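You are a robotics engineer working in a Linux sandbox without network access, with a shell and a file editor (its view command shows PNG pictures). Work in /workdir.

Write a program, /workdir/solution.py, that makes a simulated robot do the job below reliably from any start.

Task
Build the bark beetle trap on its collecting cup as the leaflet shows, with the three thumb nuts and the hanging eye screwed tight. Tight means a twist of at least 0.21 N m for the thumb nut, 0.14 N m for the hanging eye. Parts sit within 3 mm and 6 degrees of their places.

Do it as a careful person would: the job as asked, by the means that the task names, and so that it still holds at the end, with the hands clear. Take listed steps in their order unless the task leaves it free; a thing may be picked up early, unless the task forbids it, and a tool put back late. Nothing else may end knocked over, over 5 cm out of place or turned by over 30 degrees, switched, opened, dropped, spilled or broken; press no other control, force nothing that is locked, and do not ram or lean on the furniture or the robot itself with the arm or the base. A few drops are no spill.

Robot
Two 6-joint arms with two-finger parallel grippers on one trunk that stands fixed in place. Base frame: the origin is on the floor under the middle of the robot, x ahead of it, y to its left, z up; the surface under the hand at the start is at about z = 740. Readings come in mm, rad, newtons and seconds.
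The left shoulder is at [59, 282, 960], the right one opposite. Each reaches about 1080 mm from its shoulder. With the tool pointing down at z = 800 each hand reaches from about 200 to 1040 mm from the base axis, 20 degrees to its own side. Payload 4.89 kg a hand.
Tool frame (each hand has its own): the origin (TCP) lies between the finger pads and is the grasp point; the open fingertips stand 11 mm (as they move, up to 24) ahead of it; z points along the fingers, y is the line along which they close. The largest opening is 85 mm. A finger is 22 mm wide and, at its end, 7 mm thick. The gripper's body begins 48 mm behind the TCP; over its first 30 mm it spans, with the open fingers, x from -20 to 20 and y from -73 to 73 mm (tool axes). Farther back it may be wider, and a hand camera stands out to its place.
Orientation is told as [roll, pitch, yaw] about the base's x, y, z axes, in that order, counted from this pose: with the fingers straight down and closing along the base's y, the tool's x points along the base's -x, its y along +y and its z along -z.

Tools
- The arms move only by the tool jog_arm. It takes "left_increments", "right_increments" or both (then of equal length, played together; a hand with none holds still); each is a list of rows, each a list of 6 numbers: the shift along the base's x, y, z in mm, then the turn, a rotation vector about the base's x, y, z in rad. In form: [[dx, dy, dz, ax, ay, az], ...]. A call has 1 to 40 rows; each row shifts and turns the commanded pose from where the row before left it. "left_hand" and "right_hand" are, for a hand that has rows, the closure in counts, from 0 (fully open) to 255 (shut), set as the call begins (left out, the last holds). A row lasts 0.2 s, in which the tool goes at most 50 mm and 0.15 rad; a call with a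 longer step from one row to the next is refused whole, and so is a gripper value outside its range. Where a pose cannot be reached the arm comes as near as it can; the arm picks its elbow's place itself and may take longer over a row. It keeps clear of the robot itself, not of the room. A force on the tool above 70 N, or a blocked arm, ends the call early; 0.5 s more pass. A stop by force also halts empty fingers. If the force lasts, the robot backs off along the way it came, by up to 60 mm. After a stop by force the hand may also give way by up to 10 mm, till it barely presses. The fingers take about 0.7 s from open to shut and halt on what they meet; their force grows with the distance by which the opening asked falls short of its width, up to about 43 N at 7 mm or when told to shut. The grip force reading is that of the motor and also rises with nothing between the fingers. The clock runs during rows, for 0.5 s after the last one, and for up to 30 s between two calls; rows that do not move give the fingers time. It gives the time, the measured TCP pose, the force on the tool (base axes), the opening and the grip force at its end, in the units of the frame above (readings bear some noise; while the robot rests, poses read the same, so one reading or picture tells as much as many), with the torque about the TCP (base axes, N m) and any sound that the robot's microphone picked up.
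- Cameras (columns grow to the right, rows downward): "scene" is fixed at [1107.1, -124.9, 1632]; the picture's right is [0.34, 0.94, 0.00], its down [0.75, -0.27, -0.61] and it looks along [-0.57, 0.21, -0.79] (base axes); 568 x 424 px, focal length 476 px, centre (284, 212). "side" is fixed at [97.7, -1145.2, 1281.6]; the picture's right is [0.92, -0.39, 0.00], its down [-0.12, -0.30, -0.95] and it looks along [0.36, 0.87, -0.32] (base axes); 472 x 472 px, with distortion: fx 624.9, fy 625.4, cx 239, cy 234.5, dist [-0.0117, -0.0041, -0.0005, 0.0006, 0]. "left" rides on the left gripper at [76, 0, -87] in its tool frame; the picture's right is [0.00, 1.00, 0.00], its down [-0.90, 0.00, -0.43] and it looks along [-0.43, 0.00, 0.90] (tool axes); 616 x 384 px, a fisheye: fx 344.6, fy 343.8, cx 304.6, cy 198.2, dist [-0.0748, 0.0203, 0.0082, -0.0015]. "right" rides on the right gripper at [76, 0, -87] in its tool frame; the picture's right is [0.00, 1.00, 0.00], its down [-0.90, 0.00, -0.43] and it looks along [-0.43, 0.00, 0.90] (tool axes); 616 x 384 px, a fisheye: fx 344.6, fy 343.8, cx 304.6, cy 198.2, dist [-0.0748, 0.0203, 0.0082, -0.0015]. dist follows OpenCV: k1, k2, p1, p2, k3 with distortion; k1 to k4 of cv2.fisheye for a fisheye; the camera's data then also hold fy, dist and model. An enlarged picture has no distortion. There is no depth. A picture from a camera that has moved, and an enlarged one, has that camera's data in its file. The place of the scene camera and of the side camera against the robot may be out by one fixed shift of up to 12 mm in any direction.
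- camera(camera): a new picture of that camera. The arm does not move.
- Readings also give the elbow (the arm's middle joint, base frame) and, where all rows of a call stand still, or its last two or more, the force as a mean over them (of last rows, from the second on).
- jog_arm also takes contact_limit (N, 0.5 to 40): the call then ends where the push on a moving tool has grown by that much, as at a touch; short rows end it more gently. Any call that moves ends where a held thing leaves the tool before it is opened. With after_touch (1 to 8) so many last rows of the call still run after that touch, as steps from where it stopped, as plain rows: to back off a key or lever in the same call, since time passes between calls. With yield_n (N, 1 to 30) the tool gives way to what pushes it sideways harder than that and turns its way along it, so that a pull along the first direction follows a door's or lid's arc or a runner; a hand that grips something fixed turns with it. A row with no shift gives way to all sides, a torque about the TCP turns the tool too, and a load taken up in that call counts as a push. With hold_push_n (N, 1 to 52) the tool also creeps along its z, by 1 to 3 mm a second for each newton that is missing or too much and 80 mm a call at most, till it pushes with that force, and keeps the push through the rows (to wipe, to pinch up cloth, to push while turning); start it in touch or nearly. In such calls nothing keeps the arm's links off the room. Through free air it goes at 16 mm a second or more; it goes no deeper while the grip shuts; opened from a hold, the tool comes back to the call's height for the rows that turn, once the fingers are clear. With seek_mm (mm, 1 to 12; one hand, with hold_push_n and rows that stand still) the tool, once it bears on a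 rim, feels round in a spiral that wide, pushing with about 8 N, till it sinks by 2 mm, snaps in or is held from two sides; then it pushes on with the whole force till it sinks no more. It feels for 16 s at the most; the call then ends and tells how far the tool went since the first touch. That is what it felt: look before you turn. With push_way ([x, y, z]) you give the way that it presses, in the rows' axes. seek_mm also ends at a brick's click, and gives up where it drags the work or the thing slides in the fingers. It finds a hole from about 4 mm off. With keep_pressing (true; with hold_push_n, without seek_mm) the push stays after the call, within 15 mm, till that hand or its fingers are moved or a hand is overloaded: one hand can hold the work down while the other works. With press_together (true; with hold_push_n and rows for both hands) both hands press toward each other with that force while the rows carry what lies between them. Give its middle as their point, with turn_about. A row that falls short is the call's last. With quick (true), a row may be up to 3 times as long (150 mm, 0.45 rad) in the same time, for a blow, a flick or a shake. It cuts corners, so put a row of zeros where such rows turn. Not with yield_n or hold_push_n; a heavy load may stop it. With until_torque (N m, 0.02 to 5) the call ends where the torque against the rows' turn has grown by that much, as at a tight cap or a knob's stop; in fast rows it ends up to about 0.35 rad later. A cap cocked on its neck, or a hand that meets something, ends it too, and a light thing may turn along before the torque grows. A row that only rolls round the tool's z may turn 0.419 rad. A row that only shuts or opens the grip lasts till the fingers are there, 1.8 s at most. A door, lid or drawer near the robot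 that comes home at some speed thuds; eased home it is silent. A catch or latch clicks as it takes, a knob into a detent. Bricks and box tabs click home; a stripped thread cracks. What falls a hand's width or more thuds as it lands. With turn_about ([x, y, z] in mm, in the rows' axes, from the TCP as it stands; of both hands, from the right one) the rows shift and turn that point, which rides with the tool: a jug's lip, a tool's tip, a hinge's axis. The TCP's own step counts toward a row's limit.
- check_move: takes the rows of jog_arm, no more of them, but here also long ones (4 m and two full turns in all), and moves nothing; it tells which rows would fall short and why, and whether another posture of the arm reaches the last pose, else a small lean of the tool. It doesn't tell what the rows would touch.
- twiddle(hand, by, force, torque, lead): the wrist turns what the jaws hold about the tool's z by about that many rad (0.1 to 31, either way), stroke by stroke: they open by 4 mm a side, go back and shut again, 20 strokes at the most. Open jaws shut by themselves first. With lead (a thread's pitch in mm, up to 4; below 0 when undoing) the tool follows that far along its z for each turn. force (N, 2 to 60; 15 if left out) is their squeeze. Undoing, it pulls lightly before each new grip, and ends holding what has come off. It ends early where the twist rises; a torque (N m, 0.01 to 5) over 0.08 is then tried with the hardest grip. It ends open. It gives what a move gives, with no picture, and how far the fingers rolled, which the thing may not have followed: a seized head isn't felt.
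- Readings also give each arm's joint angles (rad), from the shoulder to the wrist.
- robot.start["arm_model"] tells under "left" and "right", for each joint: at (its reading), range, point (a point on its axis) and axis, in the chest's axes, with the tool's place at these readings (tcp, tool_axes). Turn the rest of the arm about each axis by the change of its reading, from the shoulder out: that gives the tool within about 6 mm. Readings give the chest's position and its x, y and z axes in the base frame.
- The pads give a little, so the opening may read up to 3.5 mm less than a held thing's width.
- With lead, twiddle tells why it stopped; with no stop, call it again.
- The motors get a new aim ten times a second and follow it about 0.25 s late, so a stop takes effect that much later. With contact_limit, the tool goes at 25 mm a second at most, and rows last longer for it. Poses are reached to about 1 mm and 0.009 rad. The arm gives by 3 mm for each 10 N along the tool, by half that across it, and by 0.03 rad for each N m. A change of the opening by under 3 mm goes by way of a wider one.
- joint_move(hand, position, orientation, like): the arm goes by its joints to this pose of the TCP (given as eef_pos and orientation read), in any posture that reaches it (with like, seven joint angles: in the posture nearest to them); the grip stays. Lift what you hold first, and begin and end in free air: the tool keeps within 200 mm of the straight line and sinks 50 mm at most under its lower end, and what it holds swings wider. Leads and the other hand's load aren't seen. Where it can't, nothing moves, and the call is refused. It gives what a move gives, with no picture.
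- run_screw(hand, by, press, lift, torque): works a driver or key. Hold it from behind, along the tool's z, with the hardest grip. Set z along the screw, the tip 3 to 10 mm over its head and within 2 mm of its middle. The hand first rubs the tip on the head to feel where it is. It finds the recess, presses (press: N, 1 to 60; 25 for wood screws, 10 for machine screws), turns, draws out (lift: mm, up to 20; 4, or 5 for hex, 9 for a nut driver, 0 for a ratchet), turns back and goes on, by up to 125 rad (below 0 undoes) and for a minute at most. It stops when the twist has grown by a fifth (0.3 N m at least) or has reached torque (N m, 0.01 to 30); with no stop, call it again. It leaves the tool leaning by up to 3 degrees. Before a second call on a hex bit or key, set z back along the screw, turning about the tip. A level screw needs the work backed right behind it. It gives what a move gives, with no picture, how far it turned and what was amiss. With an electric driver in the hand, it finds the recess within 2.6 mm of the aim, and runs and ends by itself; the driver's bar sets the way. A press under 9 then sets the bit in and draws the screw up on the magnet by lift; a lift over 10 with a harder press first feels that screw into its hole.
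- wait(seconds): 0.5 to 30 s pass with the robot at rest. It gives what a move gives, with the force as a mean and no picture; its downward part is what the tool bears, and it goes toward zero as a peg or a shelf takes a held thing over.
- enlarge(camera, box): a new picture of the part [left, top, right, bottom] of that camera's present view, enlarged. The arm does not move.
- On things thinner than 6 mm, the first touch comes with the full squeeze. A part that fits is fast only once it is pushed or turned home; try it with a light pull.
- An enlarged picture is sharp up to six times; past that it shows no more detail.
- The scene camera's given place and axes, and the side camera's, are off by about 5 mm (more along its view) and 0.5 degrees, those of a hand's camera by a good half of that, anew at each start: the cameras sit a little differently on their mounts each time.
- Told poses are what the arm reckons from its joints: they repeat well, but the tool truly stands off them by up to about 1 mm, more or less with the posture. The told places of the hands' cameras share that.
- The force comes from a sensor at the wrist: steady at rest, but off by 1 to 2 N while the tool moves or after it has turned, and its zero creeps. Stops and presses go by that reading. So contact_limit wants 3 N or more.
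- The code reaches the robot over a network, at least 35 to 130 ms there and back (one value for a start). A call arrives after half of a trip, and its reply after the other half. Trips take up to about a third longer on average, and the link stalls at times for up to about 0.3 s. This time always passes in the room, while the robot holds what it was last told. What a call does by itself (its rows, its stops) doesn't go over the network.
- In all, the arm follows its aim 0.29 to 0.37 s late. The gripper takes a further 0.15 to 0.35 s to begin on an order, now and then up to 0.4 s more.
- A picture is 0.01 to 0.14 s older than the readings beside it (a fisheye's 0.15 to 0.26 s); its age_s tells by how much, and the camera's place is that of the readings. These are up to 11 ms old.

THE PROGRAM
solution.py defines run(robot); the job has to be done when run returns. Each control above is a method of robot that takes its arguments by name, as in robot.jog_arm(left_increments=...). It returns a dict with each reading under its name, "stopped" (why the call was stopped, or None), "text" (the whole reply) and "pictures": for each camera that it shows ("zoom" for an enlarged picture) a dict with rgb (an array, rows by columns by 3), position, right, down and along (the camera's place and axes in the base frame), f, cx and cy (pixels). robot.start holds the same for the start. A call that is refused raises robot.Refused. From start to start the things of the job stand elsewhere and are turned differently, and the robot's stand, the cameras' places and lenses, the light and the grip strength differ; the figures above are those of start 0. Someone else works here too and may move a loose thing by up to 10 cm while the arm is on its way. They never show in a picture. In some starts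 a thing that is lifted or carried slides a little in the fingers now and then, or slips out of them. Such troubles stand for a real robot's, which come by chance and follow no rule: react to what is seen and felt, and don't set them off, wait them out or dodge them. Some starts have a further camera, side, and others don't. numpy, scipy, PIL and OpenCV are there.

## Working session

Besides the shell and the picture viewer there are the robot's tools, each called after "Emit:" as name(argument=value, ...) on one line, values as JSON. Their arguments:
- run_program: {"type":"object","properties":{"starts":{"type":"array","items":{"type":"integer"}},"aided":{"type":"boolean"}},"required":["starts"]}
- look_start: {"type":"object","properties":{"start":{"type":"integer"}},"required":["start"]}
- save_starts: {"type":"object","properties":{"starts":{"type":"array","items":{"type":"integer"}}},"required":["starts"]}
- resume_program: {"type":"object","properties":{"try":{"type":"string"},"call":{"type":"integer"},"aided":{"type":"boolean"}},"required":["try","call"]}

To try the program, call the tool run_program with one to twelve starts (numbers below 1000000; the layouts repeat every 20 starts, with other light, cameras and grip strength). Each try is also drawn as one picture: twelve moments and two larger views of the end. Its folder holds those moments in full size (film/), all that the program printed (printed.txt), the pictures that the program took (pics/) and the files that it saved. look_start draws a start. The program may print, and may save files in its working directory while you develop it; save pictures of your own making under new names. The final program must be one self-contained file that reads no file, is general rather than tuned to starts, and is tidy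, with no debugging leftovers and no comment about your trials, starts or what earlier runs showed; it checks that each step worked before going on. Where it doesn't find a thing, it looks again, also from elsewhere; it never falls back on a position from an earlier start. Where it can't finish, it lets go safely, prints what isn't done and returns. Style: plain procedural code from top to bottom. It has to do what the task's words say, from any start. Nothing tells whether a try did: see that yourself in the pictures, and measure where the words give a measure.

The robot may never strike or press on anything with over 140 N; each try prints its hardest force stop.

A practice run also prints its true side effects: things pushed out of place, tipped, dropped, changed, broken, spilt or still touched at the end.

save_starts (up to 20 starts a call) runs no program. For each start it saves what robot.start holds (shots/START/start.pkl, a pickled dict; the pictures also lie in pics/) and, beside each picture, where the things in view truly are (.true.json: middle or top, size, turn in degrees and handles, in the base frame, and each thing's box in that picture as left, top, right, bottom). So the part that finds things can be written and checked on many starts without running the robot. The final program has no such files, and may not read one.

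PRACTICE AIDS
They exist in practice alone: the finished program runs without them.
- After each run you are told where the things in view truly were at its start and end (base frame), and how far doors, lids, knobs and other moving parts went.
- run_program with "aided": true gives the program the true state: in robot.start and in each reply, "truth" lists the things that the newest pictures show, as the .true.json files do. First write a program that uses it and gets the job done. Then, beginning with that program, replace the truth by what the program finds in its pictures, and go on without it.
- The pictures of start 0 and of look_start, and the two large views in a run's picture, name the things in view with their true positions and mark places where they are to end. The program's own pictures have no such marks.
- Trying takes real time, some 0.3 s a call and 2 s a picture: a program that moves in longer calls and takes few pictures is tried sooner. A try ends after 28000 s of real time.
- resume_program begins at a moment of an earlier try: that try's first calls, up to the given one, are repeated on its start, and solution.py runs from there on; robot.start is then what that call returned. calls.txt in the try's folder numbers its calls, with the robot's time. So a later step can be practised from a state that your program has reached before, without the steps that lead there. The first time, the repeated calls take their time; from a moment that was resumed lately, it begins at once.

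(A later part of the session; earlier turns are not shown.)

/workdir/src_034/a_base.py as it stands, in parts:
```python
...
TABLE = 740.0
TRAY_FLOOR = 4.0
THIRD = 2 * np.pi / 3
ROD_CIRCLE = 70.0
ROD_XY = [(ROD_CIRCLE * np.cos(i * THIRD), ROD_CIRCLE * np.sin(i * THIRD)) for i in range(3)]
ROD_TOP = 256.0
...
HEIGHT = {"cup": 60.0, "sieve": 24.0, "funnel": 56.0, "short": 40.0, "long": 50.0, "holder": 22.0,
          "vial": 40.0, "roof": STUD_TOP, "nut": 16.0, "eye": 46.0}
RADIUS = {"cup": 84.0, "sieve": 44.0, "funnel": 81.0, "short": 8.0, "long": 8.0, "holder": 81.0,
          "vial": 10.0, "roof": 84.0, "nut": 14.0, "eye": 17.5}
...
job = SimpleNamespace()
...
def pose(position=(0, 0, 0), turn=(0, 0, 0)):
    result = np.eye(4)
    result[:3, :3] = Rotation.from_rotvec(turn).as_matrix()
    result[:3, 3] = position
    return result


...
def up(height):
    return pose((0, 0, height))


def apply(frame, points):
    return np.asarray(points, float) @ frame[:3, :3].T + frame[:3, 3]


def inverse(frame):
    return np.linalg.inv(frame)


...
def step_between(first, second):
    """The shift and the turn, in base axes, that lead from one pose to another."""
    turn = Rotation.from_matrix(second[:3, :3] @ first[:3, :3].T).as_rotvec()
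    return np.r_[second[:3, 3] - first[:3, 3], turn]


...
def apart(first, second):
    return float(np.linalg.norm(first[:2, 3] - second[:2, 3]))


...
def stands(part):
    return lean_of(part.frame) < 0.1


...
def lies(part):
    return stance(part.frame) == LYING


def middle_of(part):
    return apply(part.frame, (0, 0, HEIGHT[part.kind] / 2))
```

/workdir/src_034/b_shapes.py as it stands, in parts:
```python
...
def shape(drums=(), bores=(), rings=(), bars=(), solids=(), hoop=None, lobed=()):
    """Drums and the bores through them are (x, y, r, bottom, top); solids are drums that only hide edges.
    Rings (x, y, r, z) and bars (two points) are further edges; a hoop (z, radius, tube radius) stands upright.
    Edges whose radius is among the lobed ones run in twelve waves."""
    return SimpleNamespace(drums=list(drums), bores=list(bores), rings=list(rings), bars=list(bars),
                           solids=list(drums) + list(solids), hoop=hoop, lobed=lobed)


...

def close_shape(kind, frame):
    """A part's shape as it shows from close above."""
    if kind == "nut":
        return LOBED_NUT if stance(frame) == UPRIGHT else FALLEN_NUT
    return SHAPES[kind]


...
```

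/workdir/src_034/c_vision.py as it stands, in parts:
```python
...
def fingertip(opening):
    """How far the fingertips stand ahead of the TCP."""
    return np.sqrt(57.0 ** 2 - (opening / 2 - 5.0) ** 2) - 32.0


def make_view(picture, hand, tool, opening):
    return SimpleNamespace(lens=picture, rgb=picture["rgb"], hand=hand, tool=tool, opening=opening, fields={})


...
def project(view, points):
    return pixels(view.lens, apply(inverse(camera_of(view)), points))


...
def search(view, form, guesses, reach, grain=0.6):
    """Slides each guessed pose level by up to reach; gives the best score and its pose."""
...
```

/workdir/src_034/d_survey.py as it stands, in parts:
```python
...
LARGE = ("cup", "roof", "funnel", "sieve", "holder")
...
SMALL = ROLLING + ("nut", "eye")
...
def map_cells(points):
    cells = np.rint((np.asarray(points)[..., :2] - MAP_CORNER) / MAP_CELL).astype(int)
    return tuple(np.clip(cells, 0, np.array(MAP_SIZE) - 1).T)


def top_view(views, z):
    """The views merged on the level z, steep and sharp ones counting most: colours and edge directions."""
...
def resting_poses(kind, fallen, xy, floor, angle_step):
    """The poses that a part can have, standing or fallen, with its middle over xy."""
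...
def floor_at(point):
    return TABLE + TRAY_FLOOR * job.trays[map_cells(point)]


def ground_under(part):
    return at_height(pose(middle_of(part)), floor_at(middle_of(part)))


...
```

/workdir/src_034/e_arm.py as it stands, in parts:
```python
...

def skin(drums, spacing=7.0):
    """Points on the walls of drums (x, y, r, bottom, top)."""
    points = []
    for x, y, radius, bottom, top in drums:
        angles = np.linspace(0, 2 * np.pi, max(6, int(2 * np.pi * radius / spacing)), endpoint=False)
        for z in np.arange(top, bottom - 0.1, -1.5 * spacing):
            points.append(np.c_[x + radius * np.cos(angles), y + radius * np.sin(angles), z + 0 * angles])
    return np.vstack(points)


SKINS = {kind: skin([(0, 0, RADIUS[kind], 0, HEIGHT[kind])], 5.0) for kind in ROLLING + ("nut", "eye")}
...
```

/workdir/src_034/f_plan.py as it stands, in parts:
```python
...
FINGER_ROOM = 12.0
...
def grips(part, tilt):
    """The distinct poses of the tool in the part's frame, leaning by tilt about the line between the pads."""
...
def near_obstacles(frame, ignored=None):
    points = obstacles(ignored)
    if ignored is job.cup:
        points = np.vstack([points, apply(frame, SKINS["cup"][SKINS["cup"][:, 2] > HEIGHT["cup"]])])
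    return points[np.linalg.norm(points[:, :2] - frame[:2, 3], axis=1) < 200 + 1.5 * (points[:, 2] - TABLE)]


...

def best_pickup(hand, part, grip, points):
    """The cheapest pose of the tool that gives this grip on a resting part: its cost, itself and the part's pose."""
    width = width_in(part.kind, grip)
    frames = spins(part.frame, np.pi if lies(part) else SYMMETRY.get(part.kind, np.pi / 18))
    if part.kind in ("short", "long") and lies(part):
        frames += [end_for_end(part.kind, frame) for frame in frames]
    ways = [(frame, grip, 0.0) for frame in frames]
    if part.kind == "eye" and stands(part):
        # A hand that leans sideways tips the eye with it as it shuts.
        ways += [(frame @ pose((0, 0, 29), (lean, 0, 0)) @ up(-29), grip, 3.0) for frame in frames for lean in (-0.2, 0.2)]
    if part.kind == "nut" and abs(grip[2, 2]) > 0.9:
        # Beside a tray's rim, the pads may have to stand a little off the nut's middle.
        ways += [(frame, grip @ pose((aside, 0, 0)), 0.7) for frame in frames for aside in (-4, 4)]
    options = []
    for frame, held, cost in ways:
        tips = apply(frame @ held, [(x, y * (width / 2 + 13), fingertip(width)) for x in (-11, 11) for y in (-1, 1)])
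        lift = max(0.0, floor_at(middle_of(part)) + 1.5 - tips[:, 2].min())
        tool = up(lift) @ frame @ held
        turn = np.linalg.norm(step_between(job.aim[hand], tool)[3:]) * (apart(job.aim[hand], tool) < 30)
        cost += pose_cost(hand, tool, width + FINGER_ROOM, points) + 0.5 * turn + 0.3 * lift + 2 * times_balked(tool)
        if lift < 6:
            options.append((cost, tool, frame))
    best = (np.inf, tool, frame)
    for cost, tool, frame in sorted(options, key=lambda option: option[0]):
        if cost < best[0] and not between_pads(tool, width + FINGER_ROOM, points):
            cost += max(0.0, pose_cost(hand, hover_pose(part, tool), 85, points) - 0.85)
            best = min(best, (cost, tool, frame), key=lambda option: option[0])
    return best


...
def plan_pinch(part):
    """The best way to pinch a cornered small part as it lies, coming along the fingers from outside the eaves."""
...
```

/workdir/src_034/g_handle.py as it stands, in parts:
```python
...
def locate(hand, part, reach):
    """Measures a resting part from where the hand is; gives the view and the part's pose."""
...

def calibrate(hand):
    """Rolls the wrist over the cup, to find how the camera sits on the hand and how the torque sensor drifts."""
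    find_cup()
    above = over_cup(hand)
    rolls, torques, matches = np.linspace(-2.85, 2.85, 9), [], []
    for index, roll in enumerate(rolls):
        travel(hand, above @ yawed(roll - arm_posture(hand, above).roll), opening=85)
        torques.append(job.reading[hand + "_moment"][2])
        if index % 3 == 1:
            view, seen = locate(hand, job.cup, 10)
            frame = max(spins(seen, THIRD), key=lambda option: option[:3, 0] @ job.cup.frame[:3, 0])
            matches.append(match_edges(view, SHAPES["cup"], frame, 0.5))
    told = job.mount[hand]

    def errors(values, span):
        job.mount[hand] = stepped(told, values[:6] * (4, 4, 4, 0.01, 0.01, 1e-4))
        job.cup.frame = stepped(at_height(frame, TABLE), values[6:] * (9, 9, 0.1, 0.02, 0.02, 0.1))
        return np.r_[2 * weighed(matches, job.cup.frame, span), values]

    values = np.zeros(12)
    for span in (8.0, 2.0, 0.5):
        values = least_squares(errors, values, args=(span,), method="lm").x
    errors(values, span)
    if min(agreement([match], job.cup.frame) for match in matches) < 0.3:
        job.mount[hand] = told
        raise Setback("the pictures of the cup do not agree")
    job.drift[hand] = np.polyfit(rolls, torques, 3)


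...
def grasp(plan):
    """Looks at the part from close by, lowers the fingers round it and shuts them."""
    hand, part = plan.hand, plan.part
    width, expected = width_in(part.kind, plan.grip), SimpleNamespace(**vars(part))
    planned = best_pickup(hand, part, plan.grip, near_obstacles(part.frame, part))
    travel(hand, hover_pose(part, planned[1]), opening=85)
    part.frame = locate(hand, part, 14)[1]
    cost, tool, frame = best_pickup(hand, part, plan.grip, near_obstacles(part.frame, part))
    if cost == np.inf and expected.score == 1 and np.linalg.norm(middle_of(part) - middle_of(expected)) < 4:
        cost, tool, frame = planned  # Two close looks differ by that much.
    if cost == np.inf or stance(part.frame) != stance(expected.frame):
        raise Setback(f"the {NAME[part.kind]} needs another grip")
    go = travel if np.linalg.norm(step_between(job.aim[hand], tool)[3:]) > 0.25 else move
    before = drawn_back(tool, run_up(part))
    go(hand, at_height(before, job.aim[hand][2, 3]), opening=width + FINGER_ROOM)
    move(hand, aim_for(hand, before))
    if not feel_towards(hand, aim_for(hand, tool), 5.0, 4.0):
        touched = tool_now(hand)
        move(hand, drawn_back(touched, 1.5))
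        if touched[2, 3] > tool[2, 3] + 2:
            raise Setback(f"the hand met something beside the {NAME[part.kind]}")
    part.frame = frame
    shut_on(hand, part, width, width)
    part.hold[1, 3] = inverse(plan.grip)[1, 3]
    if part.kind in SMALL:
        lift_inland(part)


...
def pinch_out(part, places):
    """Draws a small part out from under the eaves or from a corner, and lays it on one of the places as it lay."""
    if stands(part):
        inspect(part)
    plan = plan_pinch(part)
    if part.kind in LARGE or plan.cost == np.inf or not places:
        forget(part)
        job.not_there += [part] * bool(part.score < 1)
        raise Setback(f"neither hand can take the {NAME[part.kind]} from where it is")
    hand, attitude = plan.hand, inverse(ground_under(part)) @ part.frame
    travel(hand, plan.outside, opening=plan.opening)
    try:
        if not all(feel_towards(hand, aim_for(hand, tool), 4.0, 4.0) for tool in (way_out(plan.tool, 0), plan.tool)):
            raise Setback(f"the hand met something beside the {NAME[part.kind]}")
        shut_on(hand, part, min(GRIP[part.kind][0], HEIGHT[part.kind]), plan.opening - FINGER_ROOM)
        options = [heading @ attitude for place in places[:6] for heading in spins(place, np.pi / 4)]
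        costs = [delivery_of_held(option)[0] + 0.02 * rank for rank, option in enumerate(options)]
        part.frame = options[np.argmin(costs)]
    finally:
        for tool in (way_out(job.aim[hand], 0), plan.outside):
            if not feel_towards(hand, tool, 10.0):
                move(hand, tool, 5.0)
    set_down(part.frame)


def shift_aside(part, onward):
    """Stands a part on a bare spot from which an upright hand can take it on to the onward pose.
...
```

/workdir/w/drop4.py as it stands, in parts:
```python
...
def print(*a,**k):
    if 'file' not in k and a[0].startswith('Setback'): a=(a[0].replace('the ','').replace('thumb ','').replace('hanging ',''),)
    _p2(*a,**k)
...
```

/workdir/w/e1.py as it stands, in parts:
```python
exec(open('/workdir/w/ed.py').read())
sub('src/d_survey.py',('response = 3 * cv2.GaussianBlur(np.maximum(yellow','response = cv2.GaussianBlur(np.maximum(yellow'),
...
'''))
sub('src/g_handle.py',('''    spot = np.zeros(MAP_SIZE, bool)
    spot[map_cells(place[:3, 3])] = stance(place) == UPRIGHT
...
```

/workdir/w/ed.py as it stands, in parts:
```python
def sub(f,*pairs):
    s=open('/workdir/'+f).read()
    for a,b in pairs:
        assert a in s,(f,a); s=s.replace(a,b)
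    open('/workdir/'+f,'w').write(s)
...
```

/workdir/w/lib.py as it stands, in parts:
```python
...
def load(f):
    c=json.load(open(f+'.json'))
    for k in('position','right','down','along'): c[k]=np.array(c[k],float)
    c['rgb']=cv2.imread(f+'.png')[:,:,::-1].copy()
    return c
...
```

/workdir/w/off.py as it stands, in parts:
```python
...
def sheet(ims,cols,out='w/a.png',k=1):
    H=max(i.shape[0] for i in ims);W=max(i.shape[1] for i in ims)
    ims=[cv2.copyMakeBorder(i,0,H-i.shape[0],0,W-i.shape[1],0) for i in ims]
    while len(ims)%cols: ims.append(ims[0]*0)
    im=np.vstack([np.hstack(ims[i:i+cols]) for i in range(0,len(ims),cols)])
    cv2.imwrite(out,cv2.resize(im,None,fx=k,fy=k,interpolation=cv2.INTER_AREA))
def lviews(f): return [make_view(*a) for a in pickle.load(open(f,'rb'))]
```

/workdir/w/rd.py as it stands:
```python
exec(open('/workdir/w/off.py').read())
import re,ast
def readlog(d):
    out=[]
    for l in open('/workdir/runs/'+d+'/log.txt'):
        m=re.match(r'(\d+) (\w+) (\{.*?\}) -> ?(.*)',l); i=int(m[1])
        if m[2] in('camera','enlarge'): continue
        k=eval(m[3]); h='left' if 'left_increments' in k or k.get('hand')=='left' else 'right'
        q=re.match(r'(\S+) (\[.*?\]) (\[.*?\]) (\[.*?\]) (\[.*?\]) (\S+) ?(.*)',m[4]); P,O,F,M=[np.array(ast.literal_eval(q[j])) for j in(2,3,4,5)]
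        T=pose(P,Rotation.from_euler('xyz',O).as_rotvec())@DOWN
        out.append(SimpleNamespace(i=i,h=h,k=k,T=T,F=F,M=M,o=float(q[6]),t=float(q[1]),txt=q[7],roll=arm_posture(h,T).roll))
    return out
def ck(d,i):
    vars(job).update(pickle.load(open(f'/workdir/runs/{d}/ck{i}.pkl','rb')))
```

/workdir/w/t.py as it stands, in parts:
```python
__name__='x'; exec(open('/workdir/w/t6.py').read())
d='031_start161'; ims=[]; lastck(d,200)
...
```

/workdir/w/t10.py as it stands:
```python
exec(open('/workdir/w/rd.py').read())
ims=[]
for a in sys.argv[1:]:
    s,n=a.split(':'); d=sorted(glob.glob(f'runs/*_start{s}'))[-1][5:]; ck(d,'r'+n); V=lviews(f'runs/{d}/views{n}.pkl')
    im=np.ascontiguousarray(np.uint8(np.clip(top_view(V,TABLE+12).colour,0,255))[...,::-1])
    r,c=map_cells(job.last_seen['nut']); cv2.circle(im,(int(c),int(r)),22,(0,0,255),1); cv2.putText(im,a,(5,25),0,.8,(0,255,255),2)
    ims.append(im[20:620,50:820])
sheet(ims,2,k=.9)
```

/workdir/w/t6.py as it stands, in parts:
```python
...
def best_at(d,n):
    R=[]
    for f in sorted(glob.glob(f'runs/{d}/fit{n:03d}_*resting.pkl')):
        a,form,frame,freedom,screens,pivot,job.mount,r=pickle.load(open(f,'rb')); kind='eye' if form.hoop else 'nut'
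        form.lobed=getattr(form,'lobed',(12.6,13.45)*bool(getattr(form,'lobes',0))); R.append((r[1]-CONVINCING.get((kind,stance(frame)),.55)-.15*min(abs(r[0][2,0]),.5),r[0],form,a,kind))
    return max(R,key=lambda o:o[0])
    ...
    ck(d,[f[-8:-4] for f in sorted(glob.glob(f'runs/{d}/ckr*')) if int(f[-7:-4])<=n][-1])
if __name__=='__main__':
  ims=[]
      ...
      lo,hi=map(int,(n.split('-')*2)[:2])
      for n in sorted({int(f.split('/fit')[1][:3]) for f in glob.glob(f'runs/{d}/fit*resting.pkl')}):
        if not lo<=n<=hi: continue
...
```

```bash
cd /workdir && python3 w/l.py 034_start189 161 182 | grep -v 'pic $' | cut -c1-215; python3 w/l.py 034_start194 652 657 | cut -c1-200; python3 w/l.py 034_start194 666 669 | cut -c1-200;  python3 w/l.py 034_start194 679 681 | cut -c1-200; python3 w/l.py 034_start194 690 694 | cut -c1-200
```

```text
161 L 18x[-142 85 0|-1.51]  > 707.6 108.8 1082.2 | -.01 .45 .05 F -0 -1 1 M .12 -.08 -.11 o 16.0  
162 L 2x[0 -0 -32|0.00]  > 707.1 109.2 1050.2 | -.01 .44 .05 F -1 -0 2 M .06 -.19 -.07 o 16.0  
163 pic g .90 [ -.72 .26 -.36 -11.34 -34.29 -1.3 ] | g .99 [ -1.9 .07 -.55 -1.41 -114.98 .69]
164 pic g .55 [-.4 -.06 -.25 -.18 -2.18 -5.74] | g .55 [-.42 -.08 -.25 -.47 -1.98 -5.92]
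165 pic measure_trap .34 [-.32 -.35 . . -. .86]
166 L 2x[-3 -3 -9|-0.00]  > 704.7 105.1 1041.0 | -.01 .56 .05 F -0 -0 2 M .06 -.11 -.07 o 16.0  
167 L 10x[-0 -0 -13|-0.00]  co4.0 > 704.5 105.2 1038.5 | -.01 .56 .05 F 0 -0 0 M .03 .07 -.03 o 16.0 row 5 : the force on the tool changed by as much as was asked; the commanded pose now lies on the row's line, as f
168 L 2x[0 0 15|0.00]  > 703.9 105.2 1052.9 | -.01 .56 .05 F 0 0 -0 M -.01 .05 .00 o 16.0  
169 L 2x[0 0 32|0.00]  > 703.2 106.2 1062.8 | -.01 .56 .05 F 0 0 -0 M -.02 .06 .00 o 16.0 left hand out of reach, approached as far as the arm can: row 1 (row 1: joint 3 at its end (1 is at the shoulder); short by 2
170 L 2x[0 0 22|0.00]  > 702.2 106.1 1067.3 | -.01 .56 .05 F -0 0 -1 M -.03 .05 .00 o 16.0 left hand out of reach, approached as far as the arm can: row 1 (row 1: joint 3 at its end (1 is at the shoulder); short by 
171 L 2x[2 -1 18|-0.00]  > 701.4 107.0 1069.2 | -.01 .56 .05 F 0 0 -1 M -.03 .06 -.01 o 16.0 left hand out of reach, approached as far as the arm can: row 1 (row 1: joint 3 at its end (1 is at the shoulder); short b
172 L 2x[0 0 16|0.00]  > 699.2 106.9 1076.6 | -.01 .55 .05 F 0 0 -1 M -.06 .05 .02 o 16.0 left hand out of reach, approached as far as the arm can: row 1 (row 1: joint 3 at its end (1 is at the shoulder); short by 9
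173 L 2x[3 -1 8|0.00]  > 699.2 107.0 1077.6 | -.01 .55 .05 F 0 0 -1 M -.02 .08 -.01 o 16.0 left hand out of reach, approached as far as the arm can: row 1 (row 1: joint 3 at its end (1 is at the shoulder); short by 
174 L 2x[3 -1 8|0.00]  > 698.9 107.9 1079.8 | -.01 .55 .05 F 0 0 -0 M -.03 .09 -.01 o 16.0 left hand out of reach, approached as far as the arm can: row 1 (row 1: joint 3 at its end (1 is at the shoulder); short by 
175 L 2x[0 0 5|0.00]  > 697.3 107.9 1083.6 | -.01 .55 .05 F -0 0 -1 M -.03 .09 .00 o 16.0  
176 L 19x[150 -83 0|1.51]  > 849.6 24.5 1084.3 | -.01 .56 1.57 F 0 1 -3 M -.29 -.02 .02 o 16.0  
177 L 10x[0 0 -242|0.00]  > 849.4 24.3 842.2 | -.01 .56 1.57 F 0 1 -2 M -.28 -.01 .02 o 16.0  
178 pic g .95 [ .02 .01 -.09 .31 -.36 .44] | g .95 [ .03 .05 -.1 -2.18 -.09 -2.9 ]
179 L 14x[0 -0 -54|0.00]  co4.0 > 849.4 24.2 788.1 | -.01 .56 1.57 F 0 0 0 M -.01 .03 -.02 o 16.0  
180 L 10x[0 0 -10|0.00]  co3.0 > 849.2 24.3 782.0 | -.01 .56 1.57 F -0 -0 0 M .04 -.02 .02 o 16.0 row 9 : the force on the tool changed by as much as was asked; the commanded pose now lies on the row's line, as far 
181 L 1x[0 0 0|0.00] o28 > 849.2 24.3 782.0 | -.01 .56 1.57 F 0 -0 0 M .08 .00 .00 o 28.0  
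182 L 12x[0 0 303|0.00]  > 848.9 24.4 1085.2 | -.01 .56 1.57 F -0 -0 -1 M .01 -.03 .02 o 28.0  
652 R 10x[0 0 -235|0.00]  > 791.2 -251.6 850.3 | .00 -.00 .01 F -4 2 1 M -.24 -.54 -.07 o 84.6  
653 pic fit_resting .95 [ .6 .12 -.64 5.51 -2.78 -186.14]
654 R 2x[-0 -0 0|-0.01] o40 > 791.1 -251.5 850.5 | .00 -.00 -.01 F -4 2 0 M -.26 -.50 -.06 o 39.8  
655 R 3x[-1 0 -59|0.00]  > 788.9 -251.2 791.8 | .00 -.00 -.01 F -4 1 1 M -.17 -.54 -.08 o 39.8  
656 R 8x[1 0 -17|0.00]  co5.0 > 789.2 -251.2 778.3 | .00 -.00 -.02 F 0 -0 1 M -.01 .01 .00 o 39.8 row 8 : the force on the tool changed by as much as was asked; the commanded pose now lies on the row'
657 R 2x[0 -0 2|-0.00]  > 790.1 -251.5 779.3 | .00 -.00 -.01 F 0 0 0 M -.07 .00 .00 o 39.8  ## Setback: hand met something beside nut. call 657
666 R 2x[-0 0 0|-0.00] o40 > 790.8 -250.6 850.2 | .00 -.00 -.02 F 0 -0 1 M .02 .01 .00 o 40.2  
667 R 3x[-1 -0 -59|0.00]  > 789.2 -251.1 790.9 | .00 -.01 -.01 F 0 0 0 M -.08 .06 -.01 o 40.2  
668 R 7x[0 0 -16|0.00]  co5.0 > 789.6 -251.1 778.2 | .00 -.01 -.01 F -1 -0 1 M .01 -.14 -.01 o 40.2 row 7 : the force on the tool changed by as much as was asked; the commanded pose now lies on the ro
669 R 2x[1 0 1|-0.00]  > 790.3 -251.5 779.2 | .00 -.01 -.01 F -1 0 0 M -.02 -.12 -.01 o 40.2  ## Setback: hand met something beside nut. call 669
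679 R 3x[-1 -0 -58|0.00]  > 789.3 -251.5 791.0 | -.00 -.01 .51 F 0 -0 0 M .02 .06 .03 o 39.8  
680 R 8x[1 0 -16|0.00]  co5.0 > 789.7 -251.5 778.0 | -.00 -.01 .51 F -0 -0 1 M .03 -.01 .00 o 39.8 row 8 : the force on the tool changed by as much as was asked; the commanded pose now lies on the row
681 R 2x[1 -0 1|-0.00]  > 790.5 -252.1 779.0 | -.01 -.01 .51 F -0 0 0 M -.03 -.01 -.01 o 39.8  ## Setback: hand met something beside nut. call 681
690 R 2x[0 1 0|0.00] o40 > 787.5 -248.7 849.3 | -.00 -.00 -.89 F -2 1 0 M -.17 -.24 -.07 o 40.2  
691 R 3x[-0 1 -58|0.00]  > 786.6 -246.8 791.1 | -.00 -.00 -.89 F -2 2 0 M -.20 -.26 -.06 o 40.2  
692 R 8x[0 -1 -16|-0.00]  co5.0 > 788.0 -247.7 775.5 | -.00 -.00 -.89 F -0 -0 0 M .02 -.08 .00 o 40.2  
693 R 1x[0 0 0|0.00] o0 > 788.0 -247.7 775.7 | -.00 -.00 -.89 F -0 0 -0 M -.02 -.13 .00 o 27.7  
694 R 12x[0 0 309|0.00]  > 787.0 -248.2 1084.4 | -.00 -.00 -.89 F -1 -0 -1 M .04 -.18 .00 o 27.7  
```

```bash
cd /workdir && grep 'stopped in' runs/034_start187/log.txt | grep -v -E 'as much as was asked|left the tool' | cut -c1-520; tail -3 runs/034_start187/printed.txt | cut -c1-300; grep -E 'pinch|Setback|found' runs/034_start187/trace.txt | tail -22 | cut -c1-120
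```

```text
582 jog_arm {'right_increments': (29, [0.0, 0.0, -0.7, 0.0, 0.0, -5.76]), 'until_torque': np.float64(0.10312408493952649), 'right_hand': 182} -> 1194.7 [548.8, 67.7, 1011.0] [0.003, 0.001, 1.948] [-0.5, 0.7, 0.9] [-0.13, -0.06, -0.08] 26.0 right joints allow a turn about the tool's z of: [4.363, -1.571] stopped in row 10 (right hand): the torque grew by the amount asked; the commanded pose is now the measured one
607 jog_arm {'right_increments': (1, [0.0, 0.0, 0.0, 0.0, 0.0, 0.0]), 'right_hand': 255} -> 1230.3 [585.1, -248.9, 779.7] [0.007, 0.0, -0.073] [-0.6, 0.7, 1.1] [-0.06, -0.14, -0.02] 26.4 right joints allow a turn about the tool's z of: [2.793, -3.142] stops so far: 1, the hardest at 70 N stopped in row 1 (right hand): the force on the tool passed its limit at 70 N (the readings are from after the stop); the commanded pose is now the measured one
649 jog_arm {'right_increments': (29, [0.0, 0.0, -0.7, 0.0, -0.0, -5.76]), 'until_torque': np.float64(0.10314603757297165), 'right_hand': 182} -> 1336.3 [458.7, -14.1, 1010.7] [0.004, -0.002, 1.161] [1.4, 1.2, 1.8] [-0.23, 0.18, -0.11] 26.0 right joints allow a turn about the tool's z of: [3.665, -2.443] stops so far: 1, the hardest at 70 N stopped in row 14 (right hand): the torque grew by the amount asked; the commanded pose is now the measured one
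794 jog_arm {'left_increments': (29, [0.0, 0.0, -0.7, -0.0, 0.0, -5.76]), 'until_torque': np.float64(0.13883191422445762), 'left_hand': 182} -> 1636.7 [570.4, -49.5, 1010.7] [0.0, 0.003, -0.164] [-0.1, -1.5, -1.2] [0.15, -0.06, 0.0] 26.8 left joints allow a turn about the tool's z of: [3.316, -2.618] stops so far: 1, the hardest at 70 N stopped in row 15 (left hand): the torque grew by the amount asked; the commanded pose is now the measured one
991 jog_arm {'left_increments': (17, [0.0, 0.0, -1.8, 0.0, 0.0, -3.14]), 'until_torque': np.float64(0.11874339936275312), 'left_hand': 238} -> 2021.7 [519.2, -1.4, 1052.1] [0.0, 0.002, 2.917] [0.3, -1.4, -1.2] [0.15, -0.06, -0.14] 8.0 left joints allow a turn about the tool's z of: [0.175, -5.76] stops so far: 1, the hardest at 70 N stopped in row 17 (left hand): the torque grew by the amount asked; the commanded pose is now the measured one
884 Setback: eye is not where it was.
999 The hanging eye is tight at 0.26 N m.
1001 The trap is built.
Setback: right arm did not get where it was sent (stopped in row 9 (right hand): held thing left tool; commanded pose is
found sieve(465,-311)0.80 call 121
Setback: left arm did not get where it was sent (stopped in row 9 (left hand): held thing left tool; commanded pose is n
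found short(669,7)0.91 call 183
Setback: X short (453,-41). call 236
found call 249
found holder(464,-192)0.78 funnel(461,395)0.73 roof(631,382)0.69 funnel(680,212)0.48 short(604,-289)0.90 long(733,88)0.8
found call 285
Setback: X nut (450,35). call 680
found call 693
found nut(448,38)0.50 eye(380,-216)0.63 call 729
found call 729
Setback: X eye (592,18). call 833
found call 844
found call 880
found eye(343,87)0.35 call 880
Setback: eye is not where it was. call 884
found call 897
found eye(584,19)0.51 call 933
found call 933
pinch_out eye [584.    18.95 763.  ] 0.0 call 933
pinched [540.   170.   766.79] call 951
```

```bash
cd /workdir && python3 w/l.py 034_start187 602 612 | cut -c1-200; python3 w/l.py 034_start193 815 823 | cut -c1-200; python3 w/l.py 034_start188 850 854 | cut -c1-200; for s in 186 189 196 201; do echo == $s;  grep -E 'pinch|Setback|found [a-z].*\(' runs/034_start$s/trace.txt | tail -9 | cut -c1-90 | grep -v 'to be seen'; done; python3 w/t6.py 6 187:603 194:653 186:910-930 189:1185-1199 201:950-960 188:699 198:742
```

```text
602 R 10x[0 0 -235|0.00]  > 584.6 -249.2 850.4 | .01 .00 .01 F 3 3 3 M -.67 .42 -.01 o 85.2  
603 pic fit_resting .96 [ .71 -.62 -.56 .43 -5.74 266.66]
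604 R 2x[-1 -0 0|-0.08] o40 > 584.5 -249.1 850.5 | .01 .00 -.07 F 3 4 3 M -.78 .45 -.01 o 40.4  
605 R 3x[-1 1 -59|0.00]  > 582.9 -248.2 791.3 | .01 .00 -.07 F 3 4 3 M -.73 .45 -.02 o 40.4  
606 R 8x[1 -0 -16|-0.00]  co5.0 > 584.1 -248.9 775.5 | .01 .00 -.07 F 0 -0 1 M .02 .03 .01 o 40.4  
607 R 1x[0 0 0|0.00] o0 > 585.1 -248.9 779.7 | .01 .00 -.07 F -1 1 1 M -.06 -.14 -.02 o 26.4 stops so far: 1, the hardest at 70 N  row 1 : the force on the tool passed its limit at 70 N (the readings 
608 R 12x[0 0 305|0.00]  > 585.1 -247.6 1084.3 | .01 .00 -.07 F -1 -0 -1 M .02 -.13 -.01 o 26.4 stops so far: 1, the hardest at 70 N 
609 R 9x[-112 239 0|0.58]  > 473.5 -8.9 1084.4 | .01 .01 .50 F -2 -1 -2 M .22 -.21 -.01 o 26.4 stops so far: 1, the hardest at 70 N 
610 R 3x[0 -0 -44|0.00]  > 473.9 -8.3 1040.6 | .01 .01 .50 F -0 -1 -1 M .17 -.06 .00 o 26.4 stops so far: 1, the hardest at 70 N 
611 pic g .62 [ -.63 .27 1.59 37.04 14.75 -17.34] | g .86 [ -1.6 .1 2.91 124.3 23.89 -153.71]
612 pic g .50 [ .76 3.49 .09 .35 .01 -14.74] | g .50 [ .75 3.57 .09 .65 .05 -14.75]
815 pic fit_resting .92 [ .32 -.18 -.17 -1.78 -5.98 -34.77]
816 R 2x[-0 -1 0|-0.03] o21 > 463.3 -381.5 850.2 | .00 -.00 -.18 F -1 -0 -1 M .07 -.12 -.01 o 20.8  
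817 R 2x[0 -0 -27|0.00]  > 463.9 -381.5 823.1 | .00 -.01 -.18 F -1 0 0 M -.07 -.13 .01 o 20.8  
818 R 13x[-1 -0 -36|0.00]  co5.0 > 462.7 -381.7 786.6 | .00 -.01 -.18 F -0 0 0 M .01 -.09 -.01 o 20.8  
819 R 1x[0 0 0|0.00] o0 > 462.7 -381.7 786.6 | .00 -.01 -.18 F 0 0 0 M -.02 .02 .00 o 8.0  
820 R 6x[0 0 70|0.00]  > 462.3 -381.5 856.9 | .00 -.01 -.18 F -0 -0 -1 M .08 -.04 -.01 o 8.0  
821 R 3x[30 0 50|0.00]  > 492.3 -382.0 906.4 | .00 -.01 -.18 F 0 -0 -1 M .06 .00 -.02 o 0.0 heard: thud 
822 L 7x[30 75 15|0.00]  > 442.4 426.0 1083.9 | .00 .25 .01 F 0 -1 -1 M .16 .10 .00 o 84.8 row 1 : the held thing left the tool; ## Setback: left arm did not get where it was sent (stopped in row 1 (r
823 R 1x[0 0 0|0.00] o21 > 492.3 -382.0 906.3 | .00 -.01 -.18 F -0 -1 -0 M .09 -.03 -.01 o 20.8  
850 R 12x[-0 -0 -36|-0.00]  co5.0 > 793.3 -396.8 782.8 | .01 .00 -.84 F -0 -0 -0 M .04 -.05 .00 o 21.1  
851 R 1x[0 0 0|0.00] o0 > 793.4 -396.8 782.9 | .01 .00 -.84 F 0 0 -0 M -.02 .00 -.01 o 7.9  
852 R 6x[0 0 70|0.00]  > 793.4 -396.9 852.3 | .01 .00 -.84 F -0 0 -1 M -.02 -.02 -.03 o 7.9  
853 R 3x[0 30 50|0.00]  > 793.2 -367.2 902.6 | .01 .00 -.84 F 0 -0 -0 M .03 -.01 -.03 o 0.0  
854 R 9x[0 0 182|0.00]  > 793.2 -367.3 902.5 | .01 .00 -.84 F -1 0 -1 M .00 -.08 -.01 o 0.0 row 1 : the held thing left the tool; ## Setback: right arm did not get where it was sent (stopped in row 1 
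== 186
Setback: X eye corner(729,205). call 813
found eye(344,-47)0.31 call 912
Setback: eye needs another grip. call 916
Setback: eye is not where it was. call 924
== 189
Setback: X eye (679,-37). call 990
found eye(601,-322)0.37 call 1186
Setback: eye needs another grip. call 1189
Setback: eye is not where it was. call 1197
== 196
found long~1.57(616,-76)0.66 call 486
pinch_out long [614.98 -76.97 746.79] 1.5745502870764878 call 491
Setback: neither hand can take long spacer from where it is. call 491
found long~1.57(616,-77)0.65 call 504
pinch_out long [614.85 -76.65 746.8 ] 1.5730035674311786 call 508
Setback: neither hand can take long spacer from where it is. call 508
found long~1.57(616,-77)0.66 call 521
pinch_out long [615.01 -76.62 746.9 ] 1.574167016806305 call 525
Setback: neither hand can take long spacer from where it is. call 525
== 201
found sieve(526,-319)0.85 call 90
Setback: X vial (464,43). call 327
found roof(687,374)0.70 long(668,-414)0.82 long(421,-23)0.81 nut(703,-65)0.79 long(635,-87
Setback: X nut (545,-84). call 697
found nut(546,-80)0.50 eye(747,-353)0.60 call 746
Setback: X eye corner(756,134). call 851
found eye(749,46)0.34 call 949
Setback: eye needs another grip. call 954
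187 603 nut 0.18 [ 583.9 -248.3    7.4] lean 0.01 head -2.93 roll 0.01 inland 234
194 653 nut 0.17 [ 789.7 -251.1    7.4] lean 0.01 head -2.13 roll 0.00 inland 182
186 916 eye -0.04 [342.3 -59.2  15.9] lean 1.37 head 1.58 roll 0.98 inland 0
186 924 eye -0.15 [339.3 -61.7   7.8] lean 1.43 head 1.61 roll 0.95 inland 0
201 954 eye 0.34 [750.1  37.8  15.7] lean 1.34 head 1.43 roll 0.97 inland 306
188 699 nut 0.17 [ 515.7 -386.4    6.9] lean 0.01 head -3.12 roll 0.01 inland 72
198 742 nut 0.05 [651.4 -13.7   8.5] lean 0.03 head -2.57 roll 0.02 inland 344
```

View /workdir/w/a.png

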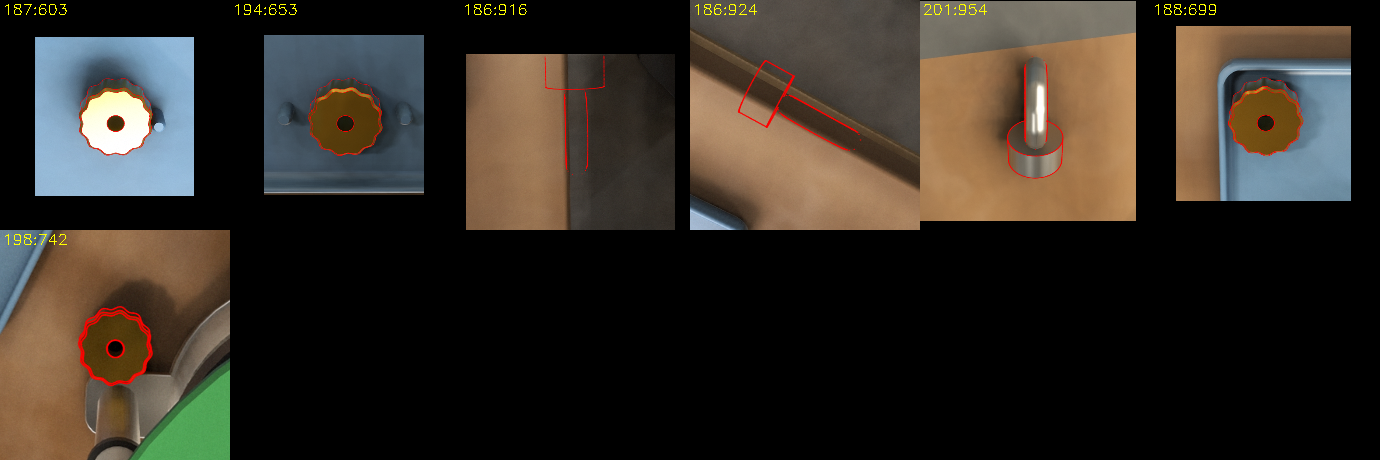

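```bash
cd /workdir && python3 - <<'E'
exec(open('/workdir/w/ed.py').read())
sub('src/b_shapes.py',("\n\ndef close_shape(","PEG = shape(drums=[(0, 0, 2.2, TRAY_FLOOR, PEG_TOP)])\n\n\ndef close_shape("))
sub('src/a_base.py',("TRAY_FLOOR = 4.0\n","TRAY_FLOOR = 4.0\nPEG_TOP = 14.0\n"))
E
grep -n -B2 -A3 '^PEG =' src/b_shapes.py; cat > w/t14.py <<'E'
exec(open('/workdir/w/t6.py').read().split("if __name__")[0])
def pegs(view,part):
    m=middle_of(part); body=KDTree(apply(part.frame,SKINS[part.kind])[:,:2])
    spots=[pose((m[0]+x,m[1]+y,TABLE)) for x,y in product(range(-30,31,6),repeat=2)]
    found=[search(view,PEG,[s],4.3,0.4) for s in spots if np.hypot(*(s[:2,3]-m[:2]))>13]
    out=[]
    for sc,f in sorted(found,key=lambda o:-o[0]):
        if np.hypot(*(f[:2,3]-m[:2]))>15 and all(apart(f,g)>6 for _,g in out): out.append((sc,f))
    return out
ims=[]; t0=time.time()
for d in sorted(glob.glob('runs/03[04]_start*')):
    d=d[5:]; ck(d,0); seen=[]
    for f in sorted(glob.glob(f'runs/{d}/fit*resting.pkl')):
        n=int(f.split('/fit')[1].split('_')[0])
        if n<380 or len(glob.glob(f'runs/{d}/fit{n:03d}_*'))>1: continue
        a,form,frame,freedom,screens,pivot,job.mount,r=pickle.load(open(f,'rb'))
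        if not (getattr(form,'lobed',0) or getattr(form,'lobes',0)) or floor_at(r[0][:3,3])<742 or any(apart(r[0],s)<8 for s in seen): continue
        seen.append(r[0]); p=SimpleNamespace(kind='nut',frame=r[0]); v=make_view(*a); P=pegs(v,p)[:3]
        im=v.rgb[...,::-1].copy(); k=170/im.shape[1]; im=cv2.resize(im,None,fx=k,fy=k,interpolation=cv2.INTER_AREA)
        for sc,g in P:
            if sc>.3:
                c=tuple(int(x) for x in project(v,g[:3,3]+(0,0,14))[0]*k); cv2.circle(im,c,10,(0,0,255),1); cv2.putText(im,f'{sc*100:.0f}',(c[0]-10,c[1]+24-36*(c[1]>130)),0,.5,(0,0,255),1)
        ims.append(im)
print(len(ims),time.time()-t0); sheet(ims[:32],8)
E
python3 w/t14.py; sed -i "s/job.last_seen\['nut'\]/job.last_seen.get('eye',job.last_seen['long'])/; s/ims.append(im\[20:620,50:820\])/ims.append(im[max(0,r-200):r+160,c-200:c+200])/; s/sheet(ims,2,k=.9)/sheet(ims,3,'w\/b.png')/" w/t10.py; python3 w/t10.py 186:862 189:1039 196:435
```

```text
47-FALLEN_NUT = shape(drums=[(0, 0, 13.7, 5.0, 15.0), (0, 0, 10.0, 0, 4.0)], solids=[(0, 0, 12.5, 4.0, 16.0)],
48-                   rings=[(0, 0, 3.2, 16.0), (0, 0, 12.6, 16.0), (0, 0, 13.0, 4.0), (0, 0, 3.4, 0)])
49:PEG = shape(drums=[(0, 0, 2.2, TRAY_FLOOR, PEG_TOP)])
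50-
51-
52-def close_shape(kind, frame):
18 2.97469425201416
```

View /workdir/w/a.png

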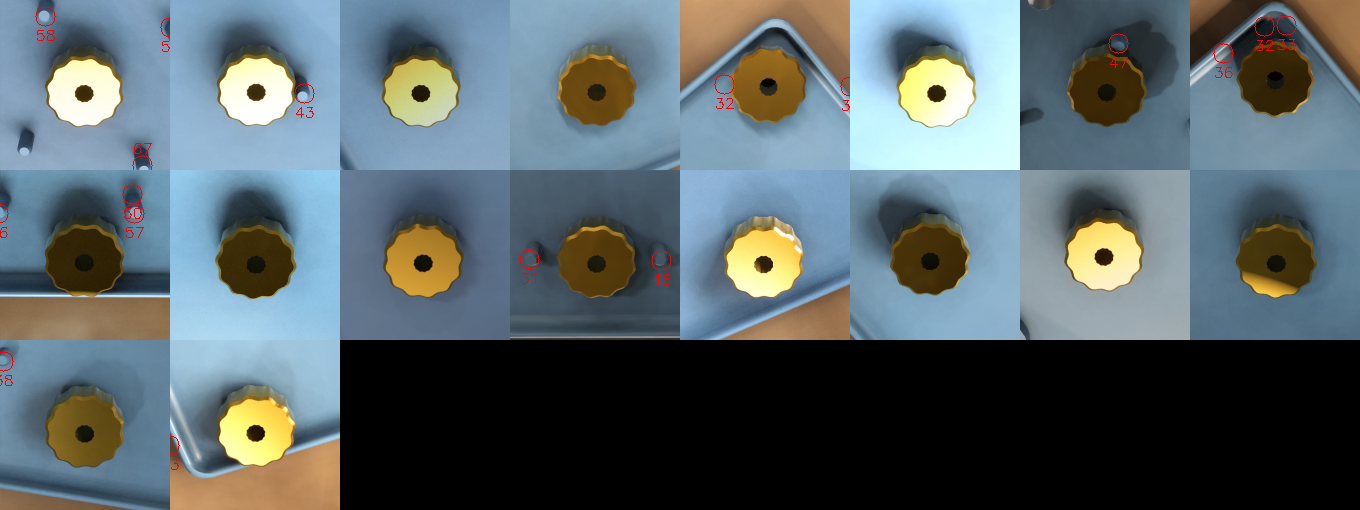

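View /workdir/w/b.png

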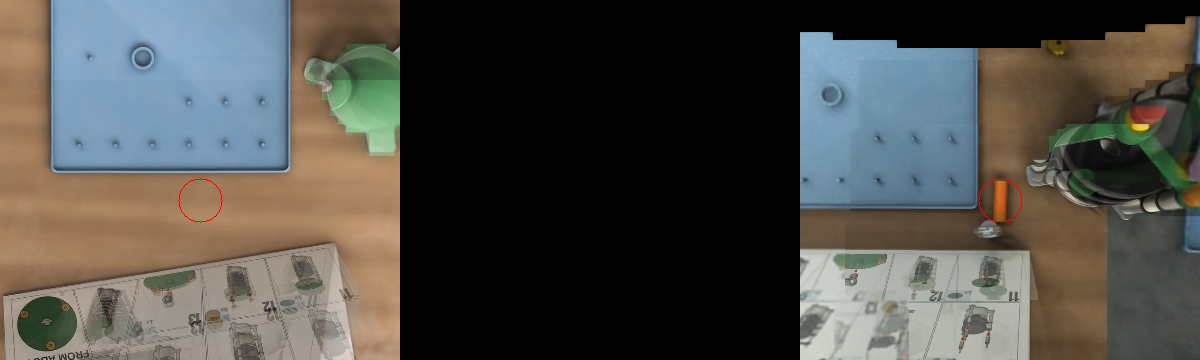

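```bash
cd /workdir && python3 - <<'E'
exec(open('/workdir/w/ed.py').read())
sub('src/g_handle.py',("def calibrate(",'''def pegs_beside(view, part):
    """The tops of the tray's pegs that the view shows round a part."""
    spots = [ground_under(part) @ pose((x, y, -TRAY_FLOOR)) for x, y in product(range(-36, 37, 6), repeat=2)]
    finds = [search(view, PEG, [spot], 4.3, 0.4) for spot in spots if spot[2, 3] == TABLE]
    tops = np.reshape([frame[:3, 3] + (0, 0, PEG_TOP) for score, frame in finds if score > 0.28], (-1, 3))
    x, y, z = apply(inverse(part.frame), tops).T
    return tops[(np.hypot(x, y) > RADIUS[part.kind] + 1) | (z < -2) | (z > HEIGHT[part.kind] + 2)]


def calibrate('''),
("""    part.frame = locate(hand, part, 14)[1]
    cost, tool, frame = best_pickup(hand, part, plan.grip, near_obstacles(part.frame, part))
""","""    view, part.frame = locate(hand, part, 14)
    pegs = pegs_beside(view, part) if part.kind == "nut" or lies(part) else ()
    cost, tool, frame = best_pickup(hand, part, plan.grip, near_obstacles(part.frame, part), pegs)
"""),
("""    if part.kind in LARGE or plan.cost == np.inf or not places:
""","""    neighbours = [other for other in job.parts if other.kind in SMALL and stands(other)
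                  and apart(other.frame, ground_under(part)) < 60]
    if plan.cost == np.inf and neighbours and not stands(part):
        return shift_aside(neighbours[0], job.cup.frame @ up(ROD_TOP + 20))
    if part.kind in LARGE or plan.cost == np.inf or not places:
"""))
sub('src/f_plan.py',("def best_pickup(hand, part, grip, points):","def best_pickup(hand, part, grip, points, pegs=()):"),
("""        if lift < 6:
""","""        cost += 8 * near_fingertips(tool, width + FINGER_ROOM, pegs)
        if lift < 6:
"""))
sub('src/e_arm.py',("def skin(",'''def near_fingertips(tool, opening, points):
    """From 1 if the fingertips pass over one of the points as they shut, to 0 if they stay 10 mm from all."""
    local = apply(inverse(tool @ up(fingertip(opening) - 19)), np.reshape(points, (-1, 3)))
    gaps = np.linalg.norm(np.maximum(np.abs(local) - (11, opening / 2 + 7, 20), 0), axis=1)
    return 1 - gaps.min(initial=10) / 10


def skin('''))
E
cat > w/t15.py <<'E'
exec(open('/workdir/w/t6.py').read().split("if __name__")[0])
for d in sorted(glob.glob('runs/03[04]_start*')):
    d=d[5:]; ck(d,0); seen=[]
    for f in sorted(glob.glob(f'runs/{d}/fit*resting.pkl')):
        n=int(f.split('/fit')[1].split('_')[0])
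        if n<380 or len(glob.glob(f'runs/{d}/fit{n:03d}_*'))>1: continue
        a,form,frame,freedom,screens,pivot,M,r=pickle.load(open(f,'rb'))
        if not (getattr(form,'lobed',0) or getattr(form,'lobes',0)) or floor_at(r[0][:3,3])<742 or any(apart(r[0],s)<8 for s in seen): continue
        ck(d,16); job.parts=[p for p in job.parts if apart(p.frame,r[0])>12]; job.balked=[]
        seen.append(r[0]); p=SimpleNamespace(kind='nut',frame=r[0]); v=make_view(*a); t0=time.time(); P=pegs_beside(v,p); job.aim[v.hand]=v.tool
        o=[best_pickup(v.hand,p,grips(p,0.)[0],near_obstacles(p.frame,p),Q) for Q in((),P)]
        if len(P): print(d[-3:],n,len(P),*[f'c{c:.1f} near{near_fingertips(t,40,P):.2f} off{apart(t,fr):.0f}' for c,t,fr in o],'turn %.2f'%np.linalg.norm(step_between(o[0][1],o[1][1])[3:]),f'{time.time()-t0:.1f}s')
ck('034_start196','r435'); p=SimpleNamespace(kind='long',score=1.,frame=resting_poses('long',True,(615,-77),739,.1)[0]); job.parts.append(p); job.balked=[]
print(plan_pinch(p).cost); job.parts=[q for q in job.parts if q.kind!='eye']; print(plan_pinch(p).cost)
E
cat > w/t16.py <<'E'
exec(open('/workdir/w/rd.py').read())
ims=[]
for s,n,xy in (('186','862',(729,205)),('189','1039',(679,-37))):
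    d='034_start'+s; ck(d,'r'+n); V=lviews(f'runs/{d}/views{n}.pkl')
    im=np.ascontiguousarray(np.uint8(np.clip(top_view(V,TABLE+12).colour,0,255))[...,::-1]); r,c=map_cells(np.array(xy)); ims.append(im[r-220:r+220,c-260:c+260])
sheet(ims,2)
E
(python3 w/t15.py & python3 w/t16.py; wait)
```

```text
186 531 11 c0.4 near0.17 off0 c1.7 near0.15 off0 turn 0.17 0.6s
187 603 4 c0.4 near1.00 off0 c2.8 near0.10 off4 turn 1.57 0.5s
188 691 4 cinf near0.99 off4 cinf near0.99 off4 turn 0.00 0.3s
190 539 3 c0.5 near0.58 off0 c2.3 near0.13 off4 turn 0.17 0.4s
190 636 9 cinf near1.00 off4 cinf near1.00 off4 turn 0.00 0.4s
191 507 6 c3.5 near1.00 off4 c11.5 near1.00 off4 turn 0.00 0.4s
194 653 4 c0.4 near1.00 off0 c8.4 near1.00 off0 turn 0.00 0.4s
194 753 1 c1.2 near1.00 off0 c9.2 near1.00 off0 turn 0.00 0.4s
198 776 2 c0.4 near0.66 off0 c1.0 near0.02 off0 turn 0.70 0.4s
201 765 2 c0.4 near0.00 off0 c0.4 near0.00 off0 turn 0.00 0.4s
202 536 2 c0.5 near0.00 off0 c0.5 near0.00 off0 turn 0.00 0.4s
202 667 3 c3.3 near0.59 off4 c8.0 near0.59 off4 turn 0.00 0.5s
inf
1.6956572298186807
```

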